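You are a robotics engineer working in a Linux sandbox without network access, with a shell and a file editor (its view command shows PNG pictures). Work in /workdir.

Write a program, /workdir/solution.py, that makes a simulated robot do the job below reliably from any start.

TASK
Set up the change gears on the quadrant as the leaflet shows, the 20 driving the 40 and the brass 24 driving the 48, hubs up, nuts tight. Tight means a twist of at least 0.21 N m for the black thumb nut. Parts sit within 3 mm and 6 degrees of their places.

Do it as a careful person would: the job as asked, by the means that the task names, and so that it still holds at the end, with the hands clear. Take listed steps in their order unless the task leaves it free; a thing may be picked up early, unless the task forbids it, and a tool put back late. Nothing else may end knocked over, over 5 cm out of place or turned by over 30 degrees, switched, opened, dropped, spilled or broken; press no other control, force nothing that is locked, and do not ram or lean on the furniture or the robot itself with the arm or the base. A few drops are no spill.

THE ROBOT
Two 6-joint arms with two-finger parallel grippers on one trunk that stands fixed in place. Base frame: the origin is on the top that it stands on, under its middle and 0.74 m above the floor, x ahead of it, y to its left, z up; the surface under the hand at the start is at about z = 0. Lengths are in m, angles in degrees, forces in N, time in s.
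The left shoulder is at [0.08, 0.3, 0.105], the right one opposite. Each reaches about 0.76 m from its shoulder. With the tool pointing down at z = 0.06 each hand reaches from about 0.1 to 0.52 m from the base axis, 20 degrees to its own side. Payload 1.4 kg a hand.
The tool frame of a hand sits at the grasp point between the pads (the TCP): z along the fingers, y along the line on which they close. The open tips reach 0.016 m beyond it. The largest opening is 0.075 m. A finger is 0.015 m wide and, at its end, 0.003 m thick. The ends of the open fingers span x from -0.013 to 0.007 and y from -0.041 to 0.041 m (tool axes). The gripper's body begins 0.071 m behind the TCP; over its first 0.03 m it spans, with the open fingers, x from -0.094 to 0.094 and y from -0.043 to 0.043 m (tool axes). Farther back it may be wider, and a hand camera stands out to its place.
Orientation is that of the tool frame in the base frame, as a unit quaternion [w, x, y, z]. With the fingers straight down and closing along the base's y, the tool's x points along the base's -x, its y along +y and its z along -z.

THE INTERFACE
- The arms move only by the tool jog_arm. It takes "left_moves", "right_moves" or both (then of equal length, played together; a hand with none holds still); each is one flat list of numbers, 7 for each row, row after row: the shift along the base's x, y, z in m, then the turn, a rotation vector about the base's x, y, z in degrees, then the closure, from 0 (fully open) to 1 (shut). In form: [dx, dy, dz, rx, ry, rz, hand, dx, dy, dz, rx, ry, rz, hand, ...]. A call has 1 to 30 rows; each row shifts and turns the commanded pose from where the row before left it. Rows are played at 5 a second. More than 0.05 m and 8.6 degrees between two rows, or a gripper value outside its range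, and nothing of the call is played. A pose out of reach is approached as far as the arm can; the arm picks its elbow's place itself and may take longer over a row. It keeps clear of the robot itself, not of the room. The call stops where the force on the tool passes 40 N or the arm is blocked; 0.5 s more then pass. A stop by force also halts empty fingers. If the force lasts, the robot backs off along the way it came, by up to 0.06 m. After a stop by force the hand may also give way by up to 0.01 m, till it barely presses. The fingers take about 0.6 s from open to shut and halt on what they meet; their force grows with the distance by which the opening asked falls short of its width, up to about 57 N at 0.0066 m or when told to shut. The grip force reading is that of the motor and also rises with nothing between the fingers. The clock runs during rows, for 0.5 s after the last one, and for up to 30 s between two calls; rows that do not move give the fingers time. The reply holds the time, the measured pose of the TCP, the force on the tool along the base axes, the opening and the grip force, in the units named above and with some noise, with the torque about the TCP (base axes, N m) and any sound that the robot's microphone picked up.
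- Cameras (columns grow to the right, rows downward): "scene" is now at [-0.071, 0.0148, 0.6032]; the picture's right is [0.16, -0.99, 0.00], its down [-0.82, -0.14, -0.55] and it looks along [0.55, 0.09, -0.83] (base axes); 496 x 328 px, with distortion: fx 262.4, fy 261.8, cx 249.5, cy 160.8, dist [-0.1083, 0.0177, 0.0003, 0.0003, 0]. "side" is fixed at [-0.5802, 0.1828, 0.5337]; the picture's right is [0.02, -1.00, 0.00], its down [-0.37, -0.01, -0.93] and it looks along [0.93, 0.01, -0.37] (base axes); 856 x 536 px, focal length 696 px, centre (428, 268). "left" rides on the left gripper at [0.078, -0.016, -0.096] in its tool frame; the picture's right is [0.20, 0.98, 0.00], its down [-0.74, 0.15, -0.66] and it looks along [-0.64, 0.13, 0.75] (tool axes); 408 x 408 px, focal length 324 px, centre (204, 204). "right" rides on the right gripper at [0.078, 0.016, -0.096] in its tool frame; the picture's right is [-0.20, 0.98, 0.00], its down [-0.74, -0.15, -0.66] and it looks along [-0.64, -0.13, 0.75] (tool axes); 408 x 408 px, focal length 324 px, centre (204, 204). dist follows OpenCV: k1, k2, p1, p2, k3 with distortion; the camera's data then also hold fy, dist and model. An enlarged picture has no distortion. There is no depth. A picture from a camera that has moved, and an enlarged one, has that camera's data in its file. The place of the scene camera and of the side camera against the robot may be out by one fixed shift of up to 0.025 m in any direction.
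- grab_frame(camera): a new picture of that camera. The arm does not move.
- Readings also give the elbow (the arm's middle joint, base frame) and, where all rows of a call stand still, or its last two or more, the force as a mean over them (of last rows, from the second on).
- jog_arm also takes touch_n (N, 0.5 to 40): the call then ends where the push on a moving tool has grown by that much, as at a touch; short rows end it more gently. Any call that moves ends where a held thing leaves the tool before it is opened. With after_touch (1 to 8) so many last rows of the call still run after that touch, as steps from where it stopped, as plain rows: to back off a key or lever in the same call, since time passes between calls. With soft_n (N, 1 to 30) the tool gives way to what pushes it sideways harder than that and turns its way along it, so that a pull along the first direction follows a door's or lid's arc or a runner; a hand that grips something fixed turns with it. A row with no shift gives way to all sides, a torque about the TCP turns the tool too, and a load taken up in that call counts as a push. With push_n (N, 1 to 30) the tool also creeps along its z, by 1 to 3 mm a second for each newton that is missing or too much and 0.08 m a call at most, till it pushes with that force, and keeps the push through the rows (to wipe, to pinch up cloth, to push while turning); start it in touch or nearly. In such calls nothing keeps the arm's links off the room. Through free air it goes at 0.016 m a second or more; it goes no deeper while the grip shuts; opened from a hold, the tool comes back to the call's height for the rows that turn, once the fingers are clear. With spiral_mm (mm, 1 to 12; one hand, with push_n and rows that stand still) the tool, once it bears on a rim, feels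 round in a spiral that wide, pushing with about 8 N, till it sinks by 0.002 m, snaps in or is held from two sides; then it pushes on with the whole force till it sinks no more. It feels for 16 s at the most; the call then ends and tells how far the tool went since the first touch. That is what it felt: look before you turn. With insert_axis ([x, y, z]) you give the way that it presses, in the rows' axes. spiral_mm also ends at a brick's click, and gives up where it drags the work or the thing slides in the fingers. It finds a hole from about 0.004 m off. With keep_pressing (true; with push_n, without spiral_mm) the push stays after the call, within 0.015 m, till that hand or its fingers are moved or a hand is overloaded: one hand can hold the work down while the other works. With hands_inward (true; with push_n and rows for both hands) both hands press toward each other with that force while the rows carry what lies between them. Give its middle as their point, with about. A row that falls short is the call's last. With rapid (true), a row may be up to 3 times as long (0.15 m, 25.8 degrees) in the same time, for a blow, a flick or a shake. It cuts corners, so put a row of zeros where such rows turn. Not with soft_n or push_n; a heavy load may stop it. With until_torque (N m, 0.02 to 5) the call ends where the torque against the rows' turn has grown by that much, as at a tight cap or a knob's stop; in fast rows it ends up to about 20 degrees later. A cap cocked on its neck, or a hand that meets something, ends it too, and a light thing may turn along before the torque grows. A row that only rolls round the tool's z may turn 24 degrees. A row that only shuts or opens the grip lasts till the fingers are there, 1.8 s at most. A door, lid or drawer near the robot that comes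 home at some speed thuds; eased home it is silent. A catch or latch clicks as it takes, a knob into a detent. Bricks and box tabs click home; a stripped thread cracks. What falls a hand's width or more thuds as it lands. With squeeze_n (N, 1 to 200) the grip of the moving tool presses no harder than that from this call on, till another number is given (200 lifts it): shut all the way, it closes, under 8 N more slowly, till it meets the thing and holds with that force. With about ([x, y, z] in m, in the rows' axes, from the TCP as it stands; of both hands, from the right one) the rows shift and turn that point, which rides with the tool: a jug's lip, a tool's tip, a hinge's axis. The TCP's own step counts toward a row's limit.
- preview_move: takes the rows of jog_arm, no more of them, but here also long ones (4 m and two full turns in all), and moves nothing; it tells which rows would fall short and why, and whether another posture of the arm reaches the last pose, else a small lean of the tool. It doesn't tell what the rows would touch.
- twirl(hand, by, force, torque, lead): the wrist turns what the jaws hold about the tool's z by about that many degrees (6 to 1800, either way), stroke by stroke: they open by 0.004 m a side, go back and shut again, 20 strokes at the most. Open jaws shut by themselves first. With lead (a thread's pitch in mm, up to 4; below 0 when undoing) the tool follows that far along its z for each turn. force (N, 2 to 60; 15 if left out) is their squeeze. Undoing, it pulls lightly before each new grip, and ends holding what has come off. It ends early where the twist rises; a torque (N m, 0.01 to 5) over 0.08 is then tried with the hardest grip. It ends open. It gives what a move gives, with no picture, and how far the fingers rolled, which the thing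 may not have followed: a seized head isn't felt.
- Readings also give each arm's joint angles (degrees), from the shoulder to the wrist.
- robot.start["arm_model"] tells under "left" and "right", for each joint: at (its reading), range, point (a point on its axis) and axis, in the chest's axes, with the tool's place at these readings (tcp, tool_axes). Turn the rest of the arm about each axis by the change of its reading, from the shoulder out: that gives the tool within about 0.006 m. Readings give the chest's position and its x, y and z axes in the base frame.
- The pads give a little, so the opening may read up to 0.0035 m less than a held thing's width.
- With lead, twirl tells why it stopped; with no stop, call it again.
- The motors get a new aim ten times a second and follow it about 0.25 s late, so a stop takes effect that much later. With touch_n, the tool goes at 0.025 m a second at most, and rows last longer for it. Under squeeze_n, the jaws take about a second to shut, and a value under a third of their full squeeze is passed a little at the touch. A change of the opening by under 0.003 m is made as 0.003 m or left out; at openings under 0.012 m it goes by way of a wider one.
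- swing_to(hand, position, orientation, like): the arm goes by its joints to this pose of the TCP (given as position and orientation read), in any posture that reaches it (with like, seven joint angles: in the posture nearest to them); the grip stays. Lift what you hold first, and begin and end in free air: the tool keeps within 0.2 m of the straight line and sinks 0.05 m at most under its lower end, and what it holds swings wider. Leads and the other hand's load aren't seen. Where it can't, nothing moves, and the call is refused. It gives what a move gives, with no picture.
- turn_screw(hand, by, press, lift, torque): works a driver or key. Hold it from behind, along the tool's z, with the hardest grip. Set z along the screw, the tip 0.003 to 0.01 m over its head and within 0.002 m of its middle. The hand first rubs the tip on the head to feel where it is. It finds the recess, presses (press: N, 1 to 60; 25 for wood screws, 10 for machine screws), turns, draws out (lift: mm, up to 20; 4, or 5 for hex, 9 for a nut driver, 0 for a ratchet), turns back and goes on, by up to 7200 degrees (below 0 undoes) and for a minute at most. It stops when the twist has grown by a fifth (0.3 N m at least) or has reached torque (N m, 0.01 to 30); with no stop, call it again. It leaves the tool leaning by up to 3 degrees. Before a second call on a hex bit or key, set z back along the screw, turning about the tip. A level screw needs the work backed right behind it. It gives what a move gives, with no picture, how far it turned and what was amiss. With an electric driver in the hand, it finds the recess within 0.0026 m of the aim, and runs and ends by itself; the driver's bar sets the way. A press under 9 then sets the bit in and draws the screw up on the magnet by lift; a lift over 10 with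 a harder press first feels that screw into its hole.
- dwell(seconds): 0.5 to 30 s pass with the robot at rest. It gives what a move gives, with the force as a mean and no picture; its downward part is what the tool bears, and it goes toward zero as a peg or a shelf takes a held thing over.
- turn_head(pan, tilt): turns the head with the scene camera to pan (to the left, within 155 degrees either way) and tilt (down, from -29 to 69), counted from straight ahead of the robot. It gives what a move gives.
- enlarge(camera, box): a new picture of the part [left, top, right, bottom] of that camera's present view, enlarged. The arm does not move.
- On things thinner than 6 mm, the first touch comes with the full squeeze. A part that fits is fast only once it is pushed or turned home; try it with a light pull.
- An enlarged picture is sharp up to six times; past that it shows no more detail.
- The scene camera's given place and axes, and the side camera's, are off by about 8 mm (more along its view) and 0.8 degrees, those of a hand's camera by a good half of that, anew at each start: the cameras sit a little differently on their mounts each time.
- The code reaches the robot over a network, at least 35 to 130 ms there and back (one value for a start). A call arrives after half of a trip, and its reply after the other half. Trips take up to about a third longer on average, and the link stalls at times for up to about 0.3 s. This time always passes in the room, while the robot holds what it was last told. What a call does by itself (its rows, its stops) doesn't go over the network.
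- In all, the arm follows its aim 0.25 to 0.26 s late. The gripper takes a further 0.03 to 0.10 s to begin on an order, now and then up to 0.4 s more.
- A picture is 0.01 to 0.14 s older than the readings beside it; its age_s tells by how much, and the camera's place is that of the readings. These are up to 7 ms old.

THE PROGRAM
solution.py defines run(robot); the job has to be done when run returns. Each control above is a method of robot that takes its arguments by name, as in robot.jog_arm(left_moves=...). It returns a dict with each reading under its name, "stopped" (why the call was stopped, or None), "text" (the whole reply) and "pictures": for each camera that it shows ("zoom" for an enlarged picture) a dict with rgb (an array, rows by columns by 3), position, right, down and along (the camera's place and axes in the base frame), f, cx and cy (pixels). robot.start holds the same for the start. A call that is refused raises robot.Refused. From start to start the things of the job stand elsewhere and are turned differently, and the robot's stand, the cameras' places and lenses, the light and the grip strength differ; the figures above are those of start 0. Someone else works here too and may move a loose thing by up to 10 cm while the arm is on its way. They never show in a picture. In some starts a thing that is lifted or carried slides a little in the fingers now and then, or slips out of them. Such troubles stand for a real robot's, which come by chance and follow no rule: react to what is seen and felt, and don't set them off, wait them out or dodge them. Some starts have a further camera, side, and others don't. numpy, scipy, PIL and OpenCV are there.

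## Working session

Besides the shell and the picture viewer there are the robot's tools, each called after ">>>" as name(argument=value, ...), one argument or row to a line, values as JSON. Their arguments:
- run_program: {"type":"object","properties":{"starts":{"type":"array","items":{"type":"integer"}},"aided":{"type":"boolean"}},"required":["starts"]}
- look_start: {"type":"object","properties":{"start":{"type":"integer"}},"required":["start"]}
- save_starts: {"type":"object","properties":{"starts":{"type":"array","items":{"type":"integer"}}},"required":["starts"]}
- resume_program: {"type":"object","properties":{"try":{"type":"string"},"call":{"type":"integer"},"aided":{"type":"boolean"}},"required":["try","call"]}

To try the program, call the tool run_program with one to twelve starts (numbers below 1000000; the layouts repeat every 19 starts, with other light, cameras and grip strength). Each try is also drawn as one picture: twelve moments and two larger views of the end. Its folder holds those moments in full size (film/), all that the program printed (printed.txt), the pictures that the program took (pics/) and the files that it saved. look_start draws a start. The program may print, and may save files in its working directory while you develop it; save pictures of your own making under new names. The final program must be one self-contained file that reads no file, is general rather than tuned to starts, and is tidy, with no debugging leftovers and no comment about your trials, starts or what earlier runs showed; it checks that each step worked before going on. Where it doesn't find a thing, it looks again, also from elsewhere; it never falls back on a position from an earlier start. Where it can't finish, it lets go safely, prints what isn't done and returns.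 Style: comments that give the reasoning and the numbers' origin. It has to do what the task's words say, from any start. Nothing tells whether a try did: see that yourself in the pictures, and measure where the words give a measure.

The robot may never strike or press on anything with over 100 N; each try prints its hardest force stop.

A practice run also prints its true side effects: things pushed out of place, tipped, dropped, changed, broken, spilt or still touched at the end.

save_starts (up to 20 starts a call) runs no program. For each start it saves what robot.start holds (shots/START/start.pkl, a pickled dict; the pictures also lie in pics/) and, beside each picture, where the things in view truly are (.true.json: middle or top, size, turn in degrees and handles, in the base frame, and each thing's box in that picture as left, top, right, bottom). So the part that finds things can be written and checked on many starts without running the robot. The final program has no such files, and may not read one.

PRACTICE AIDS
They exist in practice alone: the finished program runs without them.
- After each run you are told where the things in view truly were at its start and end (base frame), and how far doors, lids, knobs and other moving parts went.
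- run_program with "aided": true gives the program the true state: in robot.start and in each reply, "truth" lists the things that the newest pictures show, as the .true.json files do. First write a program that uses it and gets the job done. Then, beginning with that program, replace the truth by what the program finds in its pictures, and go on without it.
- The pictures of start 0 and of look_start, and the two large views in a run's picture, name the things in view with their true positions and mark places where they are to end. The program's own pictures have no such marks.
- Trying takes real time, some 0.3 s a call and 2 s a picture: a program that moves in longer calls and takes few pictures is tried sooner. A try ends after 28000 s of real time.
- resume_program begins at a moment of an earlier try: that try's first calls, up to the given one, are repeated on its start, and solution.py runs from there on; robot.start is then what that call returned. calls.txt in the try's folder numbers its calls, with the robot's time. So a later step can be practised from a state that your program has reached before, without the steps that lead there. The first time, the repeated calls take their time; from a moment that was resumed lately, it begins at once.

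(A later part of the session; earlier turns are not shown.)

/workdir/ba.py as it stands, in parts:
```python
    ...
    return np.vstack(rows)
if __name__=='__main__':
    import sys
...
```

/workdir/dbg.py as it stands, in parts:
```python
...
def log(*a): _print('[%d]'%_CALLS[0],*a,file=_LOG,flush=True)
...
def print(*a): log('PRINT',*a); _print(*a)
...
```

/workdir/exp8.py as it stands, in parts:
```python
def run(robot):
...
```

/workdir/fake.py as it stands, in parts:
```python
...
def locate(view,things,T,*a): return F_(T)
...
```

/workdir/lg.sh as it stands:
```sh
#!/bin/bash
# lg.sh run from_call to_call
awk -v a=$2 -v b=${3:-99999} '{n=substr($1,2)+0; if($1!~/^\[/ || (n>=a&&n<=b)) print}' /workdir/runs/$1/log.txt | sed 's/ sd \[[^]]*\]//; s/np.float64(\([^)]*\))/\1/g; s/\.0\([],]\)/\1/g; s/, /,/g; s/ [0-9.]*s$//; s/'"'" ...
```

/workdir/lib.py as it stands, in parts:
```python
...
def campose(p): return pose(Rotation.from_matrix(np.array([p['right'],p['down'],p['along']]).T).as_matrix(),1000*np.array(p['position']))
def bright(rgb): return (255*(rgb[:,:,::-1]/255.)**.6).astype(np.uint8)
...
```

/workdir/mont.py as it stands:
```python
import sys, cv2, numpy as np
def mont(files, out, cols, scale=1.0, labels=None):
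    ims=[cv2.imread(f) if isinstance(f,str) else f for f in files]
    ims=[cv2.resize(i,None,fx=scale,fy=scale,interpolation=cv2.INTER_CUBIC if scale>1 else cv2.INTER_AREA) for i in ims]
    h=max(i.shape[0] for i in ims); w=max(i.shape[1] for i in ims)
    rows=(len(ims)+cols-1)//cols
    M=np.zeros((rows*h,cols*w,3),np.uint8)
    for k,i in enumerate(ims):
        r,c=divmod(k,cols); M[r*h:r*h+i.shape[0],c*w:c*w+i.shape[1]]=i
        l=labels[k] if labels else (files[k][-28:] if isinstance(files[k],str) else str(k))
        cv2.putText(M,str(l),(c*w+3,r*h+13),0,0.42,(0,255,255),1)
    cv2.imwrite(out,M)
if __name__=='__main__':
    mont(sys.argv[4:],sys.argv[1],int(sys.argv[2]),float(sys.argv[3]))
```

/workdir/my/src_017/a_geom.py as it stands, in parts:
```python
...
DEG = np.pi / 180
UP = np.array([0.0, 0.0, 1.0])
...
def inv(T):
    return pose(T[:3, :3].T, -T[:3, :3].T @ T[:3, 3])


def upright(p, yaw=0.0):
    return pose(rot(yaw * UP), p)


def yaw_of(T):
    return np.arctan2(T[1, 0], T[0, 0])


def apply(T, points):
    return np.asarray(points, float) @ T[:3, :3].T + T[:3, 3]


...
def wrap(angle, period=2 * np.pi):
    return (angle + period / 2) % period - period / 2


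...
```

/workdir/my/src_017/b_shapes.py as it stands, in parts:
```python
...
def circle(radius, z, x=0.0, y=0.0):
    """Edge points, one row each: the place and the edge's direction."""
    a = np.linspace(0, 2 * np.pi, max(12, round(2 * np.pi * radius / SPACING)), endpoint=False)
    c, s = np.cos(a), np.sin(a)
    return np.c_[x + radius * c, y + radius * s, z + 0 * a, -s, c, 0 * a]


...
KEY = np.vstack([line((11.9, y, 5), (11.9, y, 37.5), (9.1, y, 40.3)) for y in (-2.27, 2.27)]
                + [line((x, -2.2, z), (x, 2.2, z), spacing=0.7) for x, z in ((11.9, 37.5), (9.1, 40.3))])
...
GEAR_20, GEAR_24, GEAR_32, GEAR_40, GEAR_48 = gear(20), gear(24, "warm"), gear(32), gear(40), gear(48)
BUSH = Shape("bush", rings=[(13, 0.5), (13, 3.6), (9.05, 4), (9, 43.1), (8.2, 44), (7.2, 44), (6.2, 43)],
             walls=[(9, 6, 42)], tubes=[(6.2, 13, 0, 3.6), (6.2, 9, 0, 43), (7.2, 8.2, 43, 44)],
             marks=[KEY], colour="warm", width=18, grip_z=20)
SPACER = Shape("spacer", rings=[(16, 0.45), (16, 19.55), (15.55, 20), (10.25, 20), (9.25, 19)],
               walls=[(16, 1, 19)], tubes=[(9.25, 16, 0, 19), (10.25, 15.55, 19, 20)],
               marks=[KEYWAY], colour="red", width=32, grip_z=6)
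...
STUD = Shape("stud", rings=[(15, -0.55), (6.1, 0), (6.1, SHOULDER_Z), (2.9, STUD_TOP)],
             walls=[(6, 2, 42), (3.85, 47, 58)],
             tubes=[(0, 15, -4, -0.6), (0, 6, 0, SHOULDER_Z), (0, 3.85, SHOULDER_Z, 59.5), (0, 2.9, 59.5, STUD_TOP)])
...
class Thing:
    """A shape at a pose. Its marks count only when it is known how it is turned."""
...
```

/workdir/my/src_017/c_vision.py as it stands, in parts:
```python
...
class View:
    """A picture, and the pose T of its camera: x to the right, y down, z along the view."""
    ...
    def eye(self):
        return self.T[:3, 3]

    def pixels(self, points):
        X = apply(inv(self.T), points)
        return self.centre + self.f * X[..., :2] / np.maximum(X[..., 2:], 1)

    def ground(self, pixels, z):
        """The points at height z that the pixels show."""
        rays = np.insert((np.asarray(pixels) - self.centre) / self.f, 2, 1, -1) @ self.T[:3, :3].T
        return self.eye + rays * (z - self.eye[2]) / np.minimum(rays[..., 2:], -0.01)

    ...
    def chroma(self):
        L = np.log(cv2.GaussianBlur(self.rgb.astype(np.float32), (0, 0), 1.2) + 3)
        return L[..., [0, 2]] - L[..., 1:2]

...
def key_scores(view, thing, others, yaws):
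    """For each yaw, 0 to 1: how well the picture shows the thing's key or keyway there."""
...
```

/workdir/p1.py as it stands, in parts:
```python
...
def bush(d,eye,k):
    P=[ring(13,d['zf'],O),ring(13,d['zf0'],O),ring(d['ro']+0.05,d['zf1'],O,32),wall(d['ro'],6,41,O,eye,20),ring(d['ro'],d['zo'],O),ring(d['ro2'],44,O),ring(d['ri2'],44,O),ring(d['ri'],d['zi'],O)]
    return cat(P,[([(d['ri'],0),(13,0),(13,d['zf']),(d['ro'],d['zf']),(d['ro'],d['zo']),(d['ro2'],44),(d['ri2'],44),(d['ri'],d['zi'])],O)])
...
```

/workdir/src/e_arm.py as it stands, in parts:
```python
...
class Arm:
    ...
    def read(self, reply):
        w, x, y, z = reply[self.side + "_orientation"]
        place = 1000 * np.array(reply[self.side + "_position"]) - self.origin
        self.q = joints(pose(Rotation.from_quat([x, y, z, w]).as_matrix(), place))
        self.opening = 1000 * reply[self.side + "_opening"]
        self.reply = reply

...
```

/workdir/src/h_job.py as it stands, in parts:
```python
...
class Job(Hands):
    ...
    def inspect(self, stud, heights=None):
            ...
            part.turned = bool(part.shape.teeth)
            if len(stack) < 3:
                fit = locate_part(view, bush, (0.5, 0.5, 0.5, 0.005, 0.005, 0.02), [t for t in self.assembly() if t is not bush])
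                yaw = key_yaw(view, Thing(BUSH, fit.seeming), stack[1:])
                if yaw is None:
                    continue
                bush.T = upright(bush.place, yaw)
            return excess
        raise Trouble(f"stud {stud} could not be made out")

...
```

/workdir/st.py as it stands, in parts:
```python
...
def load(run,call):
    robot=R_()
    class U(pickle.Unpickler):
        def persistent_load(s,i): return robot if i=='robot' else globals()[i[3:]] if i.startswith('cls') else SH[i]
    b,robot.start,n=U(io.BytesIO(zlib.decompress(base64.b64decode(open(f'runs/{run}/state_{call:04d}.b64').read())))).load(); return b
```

```bash
cd /workdir; W=170 ./lg.sh 020_start141 128 146; W=170 ./lg.sh 020_start141 205 262 | grep -v "plate share\|bush share"; python3 - <<'E'
import cv2,glob
from mont import mont
fs=glob.glob('runs/020_start136/v17[3467]_*')
mont([cv2.resize(cv2.imread(f),(640,640)) for f in sorted(fs)[:3]],'my/m1.png',3)
E
```

```text
[132]   v25 bush share 0.47 [-2,-1,1.5,0.4,0,0] rng -0.3
[132]   key None best -96 0.59 rival 0.45 az 62
[132] examine -> (trim,[2.1,-1.8,-2.8])
[132] plan -> (bush,[689.3,485,0],21,False,left,direct,False,q,[17,54,55,28,-1,1],pitch,44)
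[142]   v26 bush share 0.34 [-0.8,0.7,-1.3,-0,0.7,0.1] rng -0.3
[142]   v27 bush share 0.33 [-0.8,1.1,-1.4,-0.2,1.4,0.5] rng 0.4
[142] take TROUBLE the bush is not seen in the hand
[142] PRINT Trouble: the bush is not seen in the hand
[142] free_hand (left,[650.8,474.5,95.4],bush,20.0)
[146]   v28 bush share 0.42 [-0.6,1.2,-1.5,-0.2,0.7,0.5] rng -0.2
[208]   key 164.9 best 165 0.69 rival 0.35 az 7
[208] inspect -> (C,-0.1,[164.9])
[208] ===== 20-tooth gear A t 400.0
[212]   key -165.0 best -165 0.60 rival 0.38 az -14
[212] inspect -> (A,-0.1,[-165])
[212] plan -> (20-tooth gear,[731.8,427.4,0],0,False,left,direct,False,q,[11,66,33,37,-2,0],pitch,44)
[217]   v39 20-tooth share 0.42 [-3.7,-1.3,1.1,0.4,-0.4,-5.6] rng -1.0
[217]   key 30.4 best 30 0.57 rival 0.10 az -165
[217] examine -> (trim,[3.1,-2,-3.5])
[217] plan -> (20-tooth gear,[731.8,427.4,0],30,True,left,direct,False,q,[11,65,36,36,-1,1],pitch,44)
[228] take TROUBLE the fingers did not get hold of the 20-tooth gear
[228] PRINT Trouble: the fingers did not get hold of the 20-tooth gear
[228] free_hand (left,[690.9,421.4,87.3],None,46.199999999999996)
[229] free_hand -> left
[229] ===== 20-tooth gear A t 443.9
[234]   key -165.0 best -165 0.60 rival 0.38 az -14
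[234] inspect -> (A,-0.1,[-165])
[234] plan -> (20-tooth gear,[731.8,427.4,0],30,True,left,direct,False,q,[10,67,33,38,-2,0],pitch,44)
[239]   v43 20-tooth share 0.43 [-4.6,-1.6,1.6,0.4,-0.5,0.2] rng -1.3
[239]   key 30.6 best 31 0.57 rival 0.12 az -166
[239] examine -> (trim,[4.6,-2.7,-3.4])
[239] plan -> (20-tooth gear,[731.8,427.4,0],31,True,left,direct,False,q,[11,64,37,36,-1,1],pitch,44)
[249]   v44 20-tooth share 0.42 [-0.8,0.4,-0.3,0.3,-0.5,1.1] rng 0.3
[249] take -> (opening,30,held,[16.3,0.4,20.6],tilt,44.2)
[249] relay (left,20-tooth gear)
[252]   v45 20-tooth share 0.46 [-0.3,0.1,0.4,0.4,0.1,0.6] rng 0.5
```

View /workdir/my/m1.png

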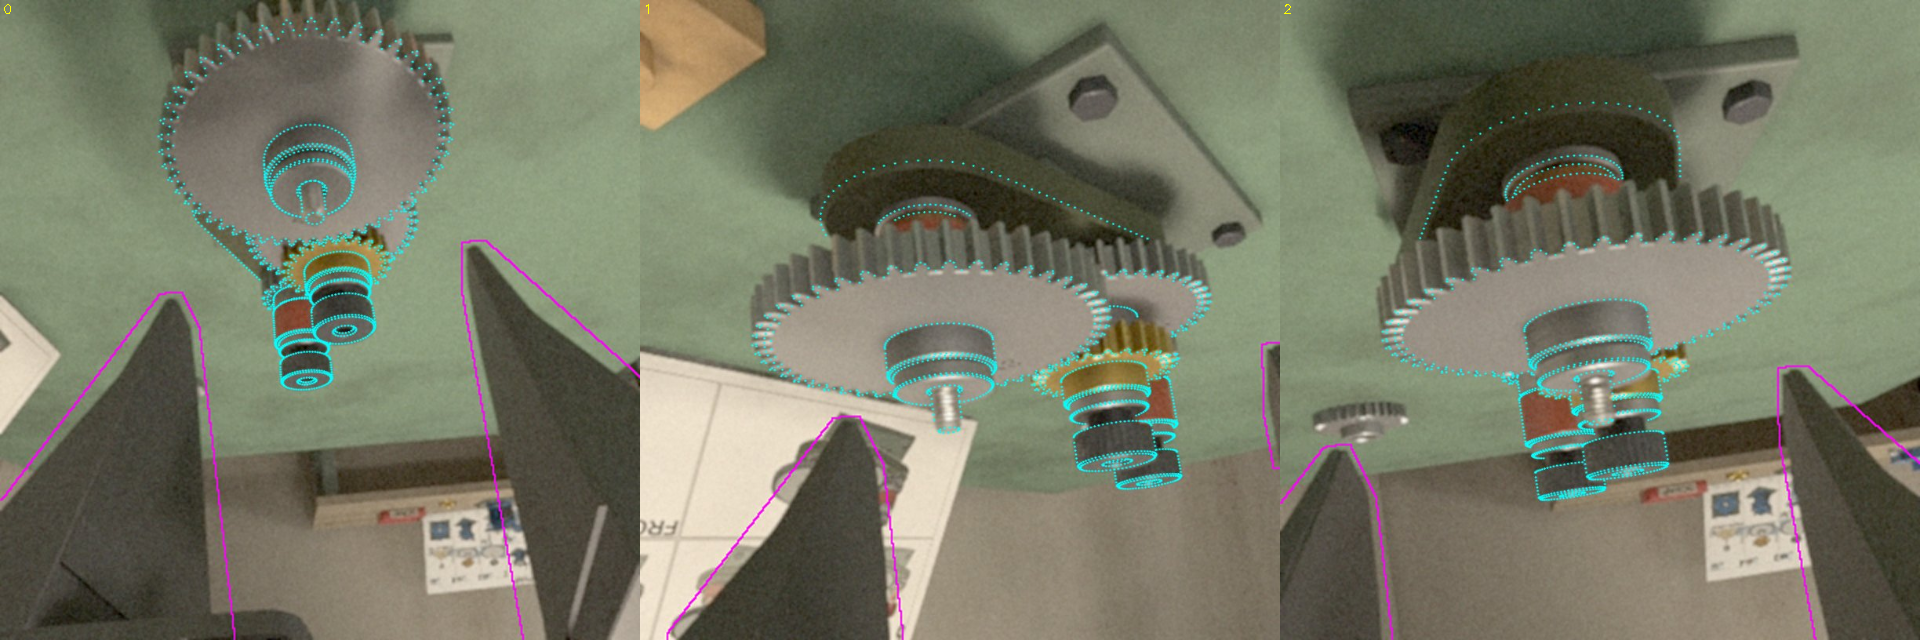

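```bash
cd /workdir; for f in runs/0*/log.txt; do grep -H -B3 -A3 "STOPPED.*left the tool" $f | grep -v "^--" | sed 's/runs.//; s/.log.txt//; s/ sd \[[^]]*\]//; s/np.float64//g' | grep -v "PRINT\|TROUBLE" | cut -c1-170; done; grep -H SLID runs/0*/log.txt | sed 's/runs.//; s/.log.txt//' | cut -c1-120 | tail -30
```

```text
015_start0-[142]   key -96.0 best -96 0.56 rival 0.27 az -2
015_start0-[142] examine -> ('trim', [2.8, -0.7, -1.7])
015_start0-[142] plan -> ('bush', [318.9, 408.0, 0.0], -96, True, 'left', 'direct', True, 'q', [28.0, 11.0, 112.0, 53.0, -4.0, -45.0], 'pitch', 8)
015_start0:[152] STOPPED jog_arm stopped in row 6 (left hand): the held thing left the tool; the commanded pose is now the measured one
015_start0-[152] mount ('bush', 'C')
016_start0-[741] wiggle -> ([413.1, 178.3, 98.5], [-1.8, 1.1, -1.0])
016_start0-[745] press_down -> ('depth 10.0 left 6.0', [411.4, 177.6, 94.5], [-2.7, 0.7, -1.5])
016_start0-[745] q6 -3.2146905131813948 [-15.0, 28.0, 71.0, 76.0, 1.0, -3.0]
016_start0:[746] STOPPED jog_arm stopped in row 11 (left hand): the held thing left the tool; the commanded pose is now the measured one
016_start0-[746] back ('yaw miss 1.2', [7.0, 19.0, 58.6], 'Mz -0.02 j6 0.02 F [2.0, 0.0, 0.0]')
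016_start0-[746] q [-12.0, 26.0, 74.0, 80.0, -11.0, -77.0]
016_start0-[747] Traceback (most recent call last):
020_start134-[366] take -> ('opening', 31.5, 'held', [0.0, -0.1, 19.1], 'tilt', (8.6))
020_start134-[366] mount ('spacer', 'A')
020_start134-[367] TEXT heard: thud
020_start134:[368] STOPPED jog_arm stopped in row 1 (left hand): the held thing left the tool; the commanded pose is now the measured one
020_start145-[543]   v96 24-tooth share 0.65 [0.1, -0.0, -0.1, -0.1, -0.0, -0.0] rng -0.1 0.2s
020_start145-[544]   v97 plate share 0.49 [1.0, -0.5, 1.5, 0.1, 0.0, -0.1] rng -0.0 0.6s
020_start145-[544] take_aim -> ([-1.0, 0.5, -1.5, -0.1, -0.0, 0.1], 'q', [-17.0, 24.0, 73.0, 79.0, 4.0, 23.0])
020_start145:[546] STOPPED jog_arm stopped in row 8 (left hand): the held thing left the tool; the commanded pose is now the measured one
020_start145-[546] free_hand ('left', [418.2, 186.3, 116.0], '24-tooth gear', 0.0)
020_start151-[327]   v85 spacer share 0.72 [0.8, 0.0, 0.4, 0.3, 0.4, -0.1] rng -0.2 0.1s
020_start151-[327] take -> ('opening', 31.4, 'held', [0.0, 0.0, 18.8], 'tilt', (8.5))
020_start151-[327] mount ('spacer', 'C')
020_start151:[329] STOPPED jog_arm stopped in row 8 (left hand): the held thing left the tool; the commanded pose is now the measured one
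020_start151-[329] TEXT heard: thud
020_start151-[417]   v102 40-tooth share 0.61 [0.1, 0.2, 0.5, -0.6, -1.3, 0.1] rng 0.2 0.1s
020_start151-[417] take -> ('opening', 30.2, 'held', [4.0, 0.2, 26.5], 'tilt', (14.7))
020_start151-[417] mount ('40-tooth gear', 'B')
020_start151:[418] STOPPED jog_arm stopped in row 24 (left hand): the held thing left the tool; the commanded pose is now the measured one
020_start151-[418] TEXT heard: thud
020_start134:[314] SLID 40-tooth gear [2.1, -0.2, 3.1, 0.0, 0.9, -1.0]
020_start134:[504] SLID 48-tooth gear [-0.3, -0.1, -0.1, 0.2, -3.4, 0.1]
020_start136:[60] SLID bush [2.0, -0.3, 3.5, 0.1, 0.9, -0.1]
020_start136:[360] SLID 40-tooth gear [-1.1, 0.0, 1.1, -0.1, -3.7, 0.1]
020_start137:[101] SLID bush [1.9, 0.0, 2.7, -0.1, -2.0, 0.0]
020_start143:[352] SLID 40-tooth gear [-2.2, 0.1, 0.8, -0.4, -4.3, -0.1]
020_start145:[307] SLID 20-tooth gear [3.2, -0.1, 4.7, -0.2, 2.6, -0.4]
020_start145:[367] SLID spacer [2.5, -0.2, 3.0, -0.3, 0.5, 0.1]
```

```bash
cd /workdir; for a in "134 366 400" "145 546 580" "151 327 362" "151 417 462"; do set -- $a; echo "## $1"; W=170 ./lg.sh 020_start$1 $2 $3 | grep -v "plate share\|bush share\|key \|STOPPED\|PRINT" | head -12; done; sed -n '141,153p' runs/015_start0/calls.txt | tr '\n' ' '; sed -n '355,369p' runs/020_start134/calls.txt | tr '\n' ' ';  echo; sed -n '528,547p' runs/020_start145/calls.txt | tr '\n' ' '
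```

```text
## 134
[366]   v79 spacer share 0.56 [0.2,-0.1,-0.3,0.3,0.7,-0.1] rng -0.7
[366] take -> (opening,31.5,held,[0,-0.1,19.1],tilt,8.6)
[366] mount (spacer,A)
[367] TEXT heard: thud
[368] take_aim TROUBLE the left arm stopped in row 1 (left hand): the held thing left the tool; the commanded pose is now the measured one
[368] mount TROUBLE the left arm stopped in row 1 (left hand): the held thing left the tool; the commanded pose is now the measured one
[368] free_hand (left,[199.3,89.3,142.2],spacer,6.7)
[370] free_hand -> left
[392] take_stock -> [(was,83,-47.0),(was,126,-26.0),(was,171,-5.0),(48-,277,-98.0),(nut,16,-132.0),(nut,155,-208.0),(32-,648,260.0),(spa,201,88.0),(24-,430,67.0)]
[396] take_stock -> [(was,83,-47.0),(was,126,-26.0),(was,171,-5.0),(48-,277,-98.0),(nut,16,-132.0),(nut,155,-208.0),(32-,648,260.0),(spa,201,88.0),(24-,430,67.0)]
[398] take_stock -> [(was,83,-47.0),(was,126,-26.0),(was,171,-5.0),(48-,277,-98.0),(nut,16,-132.0),(nut,155,-208.0),(32-,648,260.0),(spa,201,88.0),(24-,430,67.0),(nut,411
[398] ===== spacer A t 769.9
## 145
[546] mount TROUBLE the left arm stopped in row 8 (left hand): the held thing left the tool; the commanded pose is now the measured one
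[546] free_hand (left,[418.2,186.3,116],24-tooth gear,0.0)
[553]   v99 24-tooth share 0.65 [-0.2,0,-0.1,0,-0.1,-1.6] rng -0.9
[553]   v100 24-tooth share 0.65 [-0.3,0,-12,-0,-0.1,-1.6] rng -0.8
[553]   v101 24-tooth share 0.06 [0,2.8,3,-0.4,-0.4,0.1] rng -2.7
[553]   v102 24-tooth share 0.06 [0.3,2.7,3.4,-1.2,-0,5.6] rng -1.0
[553] inspect -> (B,-0.1,[163.6,164.9,-1.6])
[553] free_hand -> left
[553] ===== 24-tooth gear B t 1068.0
[557]   v104 24-tooth share 0.67 [-0.2,-0,-0.1,-0,-0,-0.1] rng -1.1
[557] inspect -> (B,-0.1,[163.6,164.9,-1.7])
[557] ===== 48-tooth gear C t 1074.2
## 151
[327]   v85 spacer share 0.72 [0.8,0,0.4,0.3,0.4,-0.1] rng -0.2
[327] take -> (opening,31.4,held,[0,0,18.8],tilt,8.5)
[327] mount (spacer,C)
[329] TEXT heard: thud
[329] take_aim TROUBLE the left arm stopped in row 8 (left hand): the held thing left the tool; the commanded pose is now the measured one
[329] mount TROUBLE the left arm stopped in row 8 (left hand): the held thing left the tool; the commanded pose is now the measured one
[329] free_hand (left,[215.2,223,124.4],spacer,0.0)
[331] free_hand -> left
[352] take_stock -> [(was,159,94.0),(was,131,55.0),(was,102,16.0),(48-,315,34.0),(nut,228,-276.0),(40-,516,440.0),(32-,632,328.0),(spa,218,282.0),(spa,226,-62.0),(nut,95,
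[352] ===== spacer C t 684.8
[358] inspect -> (C,0.1,[178.7])
[358] plan -> (spacer,[218.1,282.3,0],0,False,left,direct,True,q,[-8,-14,140,45,1,-12],pitch,8)
## 151
[417]   v102 40-tooth share 0.61 [0.1,0.2,0.5,-0.6,-1.3,0.1] rng 0.2
[417] take -> (opening,30.2,held,[4,0.2,26.5],tilt,14.7)
[417] mount (40-tooth gear,B)
[418] TEXT heard: thud
[418] take_aim TROUBLE the left arm stopped in row 24 (left hand): the held thing left the tool; the commanded pose is now the measured one
[418] mount TROUBLE the left arm stopped in row 24 (left hand): the held thing left the tool; the commanded pose is now the measured one
[418] free_hand (left,[439.2,315.9,141.7],40-tooth gear,0.0)
[420] free_hand -> left
[440] take_stock -> [(was,159,94.0),(was,131,56.0),(was,102,16.0),(48-,316,34.0),(nut,228,-277.0),(32-,629,327.0),(40-,455,330.0),(spa,226,-62.0),(nut,446,216.0),(nut,95,
[440] ===== 40-tooth gear B t 849.4
[446] inspect -> (B,0.3,[-54])
[446] plan -> (40-tooth gear,[454.6,329.9,0],0,False,left,direct,True,q,[3,37,78,57,0,-11],pitch,8)
141 259.6 s grab_frame 142 259.7 s enlarge 143 262.7 s jog_arm 144 263.5 s jog_arm 145 266.6 s jog_arm 146 267.4 s jog_arm 147 268.2 s jog_arm 148 268.9 s jog_arm 149 269.7 s jog_arm 150 271.6 s jog_arm 151 274.4 s jog_arm 152 276.0 s jog_arm 153 282.6 s jog_arm 355 693.3 s jog_arm 356 694.1 s jog_arm 357 694.8 s jog_arm 358 698.4 s jog_arm 359 699.1 s jog_arm 360 699.9 s jog_arm 361 700.6 s jog_arm 362 701.4 s jog_arm 363 703.3 s jog_arm 364 706.3 s jog_arm 365 710.1 s jog_arm 366 710.1 s enlarge 367 716.9 s jog_arm 368 718.1 s jog_arm 369 719.2 s jog_arm 
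528 1026.4 s grab_frame 529 1026.5 s enlarge 530 1029.5 s jog_arm 531 1030.3 s jog_arm 532 1033.5 s jog_arm 533 1034.2 s jog_arm 534 1035.0 s jog_arm 535 1035.8 s jog_arm 536 1036.5 s jog_arm 537 1038.3 s jog_arm 538 1041.0 s jog_arm 539 1044.6 s jog_arm 540 1044.7 s enlarge 541 1051.4 s jog_arm 542 1052.4 s jog_arm 543 1052.5 s enlarge 544 1052.6 s enlarge 545 1054.5 s jog_arm 546 1057.0 s jog_arm 547 1058.1 s jog_arm 
```

```bash
cd /workdir; cp -r src my/src_020; cat ed.py; cat > k1.py <<'E'
from lib import *
import re
from multiprocessing import Pool
def one(run):
    out=[]
    calls=[int(l.split()[0]) for l in open(run+'/calls.txt') if l.split()[-1] in('enlarge','grab_frame')]
    pics=sorted([f for f in glob.glob(run+'/pics/*.json') if not f.split('/')[-1].startswith('000') and 'true' not in f],key=lambda f:int(f.split('/')[-1].split('_')[0]))
    if len(calls)!=len(pics): print(run,len(calls),len(pics)); return out
    P=dict(zip(calls,pics)); L=open(run+'/log.txt').read().split('\n'); n=0
    for i,l in enumerate(L):
        if 'could not be made out' in l and 'PRINT' in l: break
        if '  key ' in l and ' bush share' in L[i-1]:
            c=int(l[1:l.index(']')]); j=json.load(open(P[c])); rgb=cv2.imread(P[c][:-4]+'png')[:,:,::-1].copy()
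            on='examine' not in L[i+1]; lower=L[i-2].split()[2] if on else None
            j=j.get('camera',j) if isinstance(j.get('camera'),dict) else j
            v=View(dict(j,rgb=rgb),campose(j)); z=34 if on else 0
            p=v.ground(v.size/2,z+22)-22*UP; b=Thing(BUSH,upright(p))
            low={'spacer':SPACER,'20-tooth':GEAR_20,'40-tooth':GEAR_40}.get(lower)
            def extra(T): return ([Thing(STUD,T)] if on else [])+([Thing(low,T@upright((0,0,4)))] if low else [])
            if low: continue
            T=b.T
            for s in ((9,9,14,.05,.05,.02),(3,3,5,.02,.02,.02)):
                f=locate(v,[Thing(BUSH,T)]+extra(T),T,np.array(s)); T=f.seeming
            out.append((run[-3:],c,on,rgb,j['f'],j['cx'],j['cy'],inv(T)@v.T,f.share,l,yaw_of(T)))
    return out
if __name__=='__main__':
    with Pool(4) as p: R=sum(p.map(one,sorted(glob.glob('runs/020_*'))),[])
    pickle.dump(R,open('my/keys.pkl','wb')); print(len(R),np.percentile([r[8] for r in R],[0,10,50]))
E
cat runs/020_start137/pics/$(ls runs/020_start137/pics | grep zoom.json | tail -1) | head -c 500; nproc; python3 k1.py
```

```text
def sub(p,*pairs):
    s=open(p).read()
    for a,b in pairs:
        assert s.count(a)==1,(p,a,s.count(a))
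        s=s.replace(a,b)
    open(p,'w').write(s)
def between(p,a,b,new):
    s=open(p).read(); i=s.index(a); j=s.index(b,i) if b else len(s)
    open(p,'w').write(s[:i]+new+s[j:])
{"position": [0.2243, 0.2145, 0.1942], "right": [0.413, 0.9096, -0.0469], "down": [0.4491, -0.1585, 0.8793], "along": [0.7923, -0.3843, -0.474], "f": 1467.8, "cx": 278.8, "cy": 521.3, "age_s": 0.039}2multiprocessing.pool.RemoteTraceback: 
"""
Traceback (most recent call last):
  File "/workdir/k1.py", line 13, in one
    c=int(l[1:l.index(']')]); j=json.load(open(P[c])); rgb=cv2.imread(P[c][:-4]+'png')[:,:,::-1].copy()
                                               ~^^^
KeyError: 562
"""

The above exception was the direct cause of the following exception:

Traceback (most recent call last):
  File "/workdir/k1.py", line 27, in <module>
    with Pool(4) as p: R=sum(p.map(one,sorted(glob.glob('runs/020_*'))),[])
                             ~~~~~^^^^^^^^^^^^^^^^^^^^^^^^^^^^^^^^^^^^^
KeyError: 562
```

```bash
cd /workdir; sed -i "s/if '  key ' in l and ' bush share' in L\[i-1\]:/if 'farther' in l: break\n        if '  key ' in l and ' bush share' in L[i-1]:/" k1.py; time python3 k1.py
cat > k2.py <<'E'
from lib import *
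import re
R=pickle.load(open('my/keys.pkl','rb'))
def key_shade(view,bush,yaws):
    towards=np.arctan2(*(view.eye-bush.place)[1::-1])
    across=np.linspace(-8.3,8.3,34)
    angles=towards+np.arcsin(across/9)
    wall=np.array([[bush.place+(9*np.cos(a),9*np.sin(a),z) for z in range(25,32)] for a in angles])
    red,blue=np.median(cv2.remap(view.chroma(),view.pixels(wall).astype(np.float32),None,cv2.INTER_LINEAR),1).T
    grey=np.clip((np.median(red-blue)-red+blue)/0.5,0,1)
    az=(yaws-towards)[:,None]
    corners=np.sin(az)*[8.7,8.7,11.9,11.9]+np.cos(az)*[-2.27,2.27,-2.27,2.27]
    hidden=(across>corners.min(1)[:,None])&(across<corners.max(1)[:,None])&(np.cos(az)>0)
    mis=np.abs(hidden-grey).sum(1)*0.5
    return np.exp((mis.min()-mis)/2.5),grey
ims=[];labs=[]
for s,c,on,rgb,f,cx,cy,T,share,l,y0 in R:
    v=View(dict(rgb=rgb,f=f,cx=cx,cy=cy),T); b=Thing(BUSH,np.eye(4)); yaws=np.linspace(0,2*np.pi,240,endpoint=False)
    sc=key_scores(v,b,[],yaws); sh,g=key_shade(v,b,yaws); tw=np.arctan2(T[1,3],T[0,3])
    def res(sc):
        k=sc.argmax(); r=sc[np.abs(wrap(yaws-yaws[k]))>25*DEG].max(); az=wrap(yaws[k]-tw)/DEG
        return az,sc[k],r,abs(az)<=75 and sc[k]>=.35 and sc[k]>1.35*r
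    A,B=res(sc),res(sc*np.sqrt(sh))
    if A[3]!=B[3] or abs(A[0]-B[0])>2 and B[3] or (not B[3] and abs(B[0])<100) or (B[3] and B[1]<1.6*B[2]):
        print(len(ims),s,c,'%.2f'%share,'old %4.0f %.2f %.2f %d'%A,' new %4.0f %.2f %.2f %d'%B)
        im=bright(rgb); u=v.pixels(apply(upright((0,0,0),tw+B[0]*DEG),KEY[::2,:3]))
        for p in u: cv2.circle(im,tuple(p.astype(int)),1,(255,255,0),-1)
        ims.append(im[::,60:350])
print(len(R)); mont(ims,'my/m1.png',9,.7)
E
python3 k2.py
```

```text
144 [0.17413856 0.4338207  0.50739763]
0 134 50 0.49 old  -45 0.34 0.28 0  new  -66 0.33 0.19 0
1 134 97 0.53 old   74 0.31 0.28 0  new   74 0.31 0.26 0
2 134 100 0.58 old  -69 0.27 0.26 0  new  -69 0.27 0.24 0
3 136 46 0.63 old   60 0.33 0.33 0  new   75 0.32 0.25 0
4 136 49 0.63 old  -64 0.31 0.29 0  new  -78 0.28 0.25 0
5 136 86 0.47 old  -85 0.53 0.49 0  new  -82 0.48 0.44 0
6 136 89 0.49 old  -30 0.32 0.31 0  new  -51 0.27 0.20 0
7 136 170 0.62 old  -83 0.42 0.33 0  new  -81 0.37 0.30 0
8 136 222 0.47 old  -85 0.55 0.45 0  new  -85 0.49 0.40 0
9 136 225 0.48 old   30 0.34 0.29 0  new  -52 0.28 0.20 0
10 136 228 0.58 old  -52 0.33 0.32 0  new  -52 0.28 0.23 0
11 137 141 0.48 old   49 0.57 0.51 0  new   70 0.56 0.37 1
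12 137 221 0.46 old  -87 0.59 0.48 0  new  -87 0.53 0.43 0
13 138 93 0.60 old   88 0.56 0.40 0  new   88 0.52 0.37 0
14 138 96 0.65 old  -67 0.29 0.27 0  new  -72 0.28 0.23 0
15 138 134 0.51 old  -86 0.31 0.27 0  new  -86 0.31 0.25 0
16 138 145 0.50 old  -87 0.48 0.43 0  new  -87 0.48 0.43 0
17 139 45 0.65 old  -50 0.23 0.23 0  new  -61 0.22 0.20 0
18 139 101 0.51 old   86 0.60 0.48 0  new   82 0.54 0.42 0
19 140 91 0.69 old   61 0.32 0.30 0  new   64 0.31 0.26 0
20 140 136 0.64 old  -84 0.56 0.38 0  new  -81 0.54 0.36 0
21 141 132 0.50 old   62 0.59 0.45 0  new   62 0.59 0.30 1
22 142 88 0.52 old   47 0.24 0.22 0  new   69 0.21 0.19 0
23 142 91 0.56 old  -89 0.50 0.32 0  new  -80 0.45 0.29 0
24 142 169 0.57 old   83 0.42 0.33 0  new   81 0.37 0.28 0
25 142 172 0.58 old   49 0.20 0.19 0  new   61 0.18 0.16 0
26 142 206 0.43 old  -86 0.43 0.35 0  new  -82 0.31 0.24 0
27 142 209 0.51 old  -52 0.24 0.21 0  new   66 0.20 0.16 0
28 142 212 0.51 old  -52 0.21 0.20 0  new   69 0.20 0.17 0
29 142 223 0.47 old   87 0.38 0.29 0  new   87 0.36 0.27 0
30 143 158 0.35 old  -84 0.57 0.43 0  new  -84 0.57 0.41 0
31 143 193 0.17 old  134 0.39 0.38 0  new  -59 0.30 0.23 0
32 144 85 0.50 old  -86 0.49 0.43 0  new  -86 0.46 0.41 0
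33 144 88 0.45 old   30 0.30 0.26 0  new  -81 0.23 0.22 0
34 144 92 0.41 old  -86 0.53 0.44 0  new  -68 0.50 0.36 1
35 144 95 0.43 old   51 0.28 0.24 0  new  -70 0.20 0.19 0
36 144 98 0.51 old  -31 0.30 0.27 0  new  -52 0.24 0.23 0
37 151 143 0.61 old  -48 0.27 0.24 0  new  -89 0.22 0.21 0
38 151 190 0.48 old  -87 0.27 0.27 0  new  -87 0.27 0.22 0
144
real	0m50.761s
user	1m32.279s
sys	0m0.443s
```

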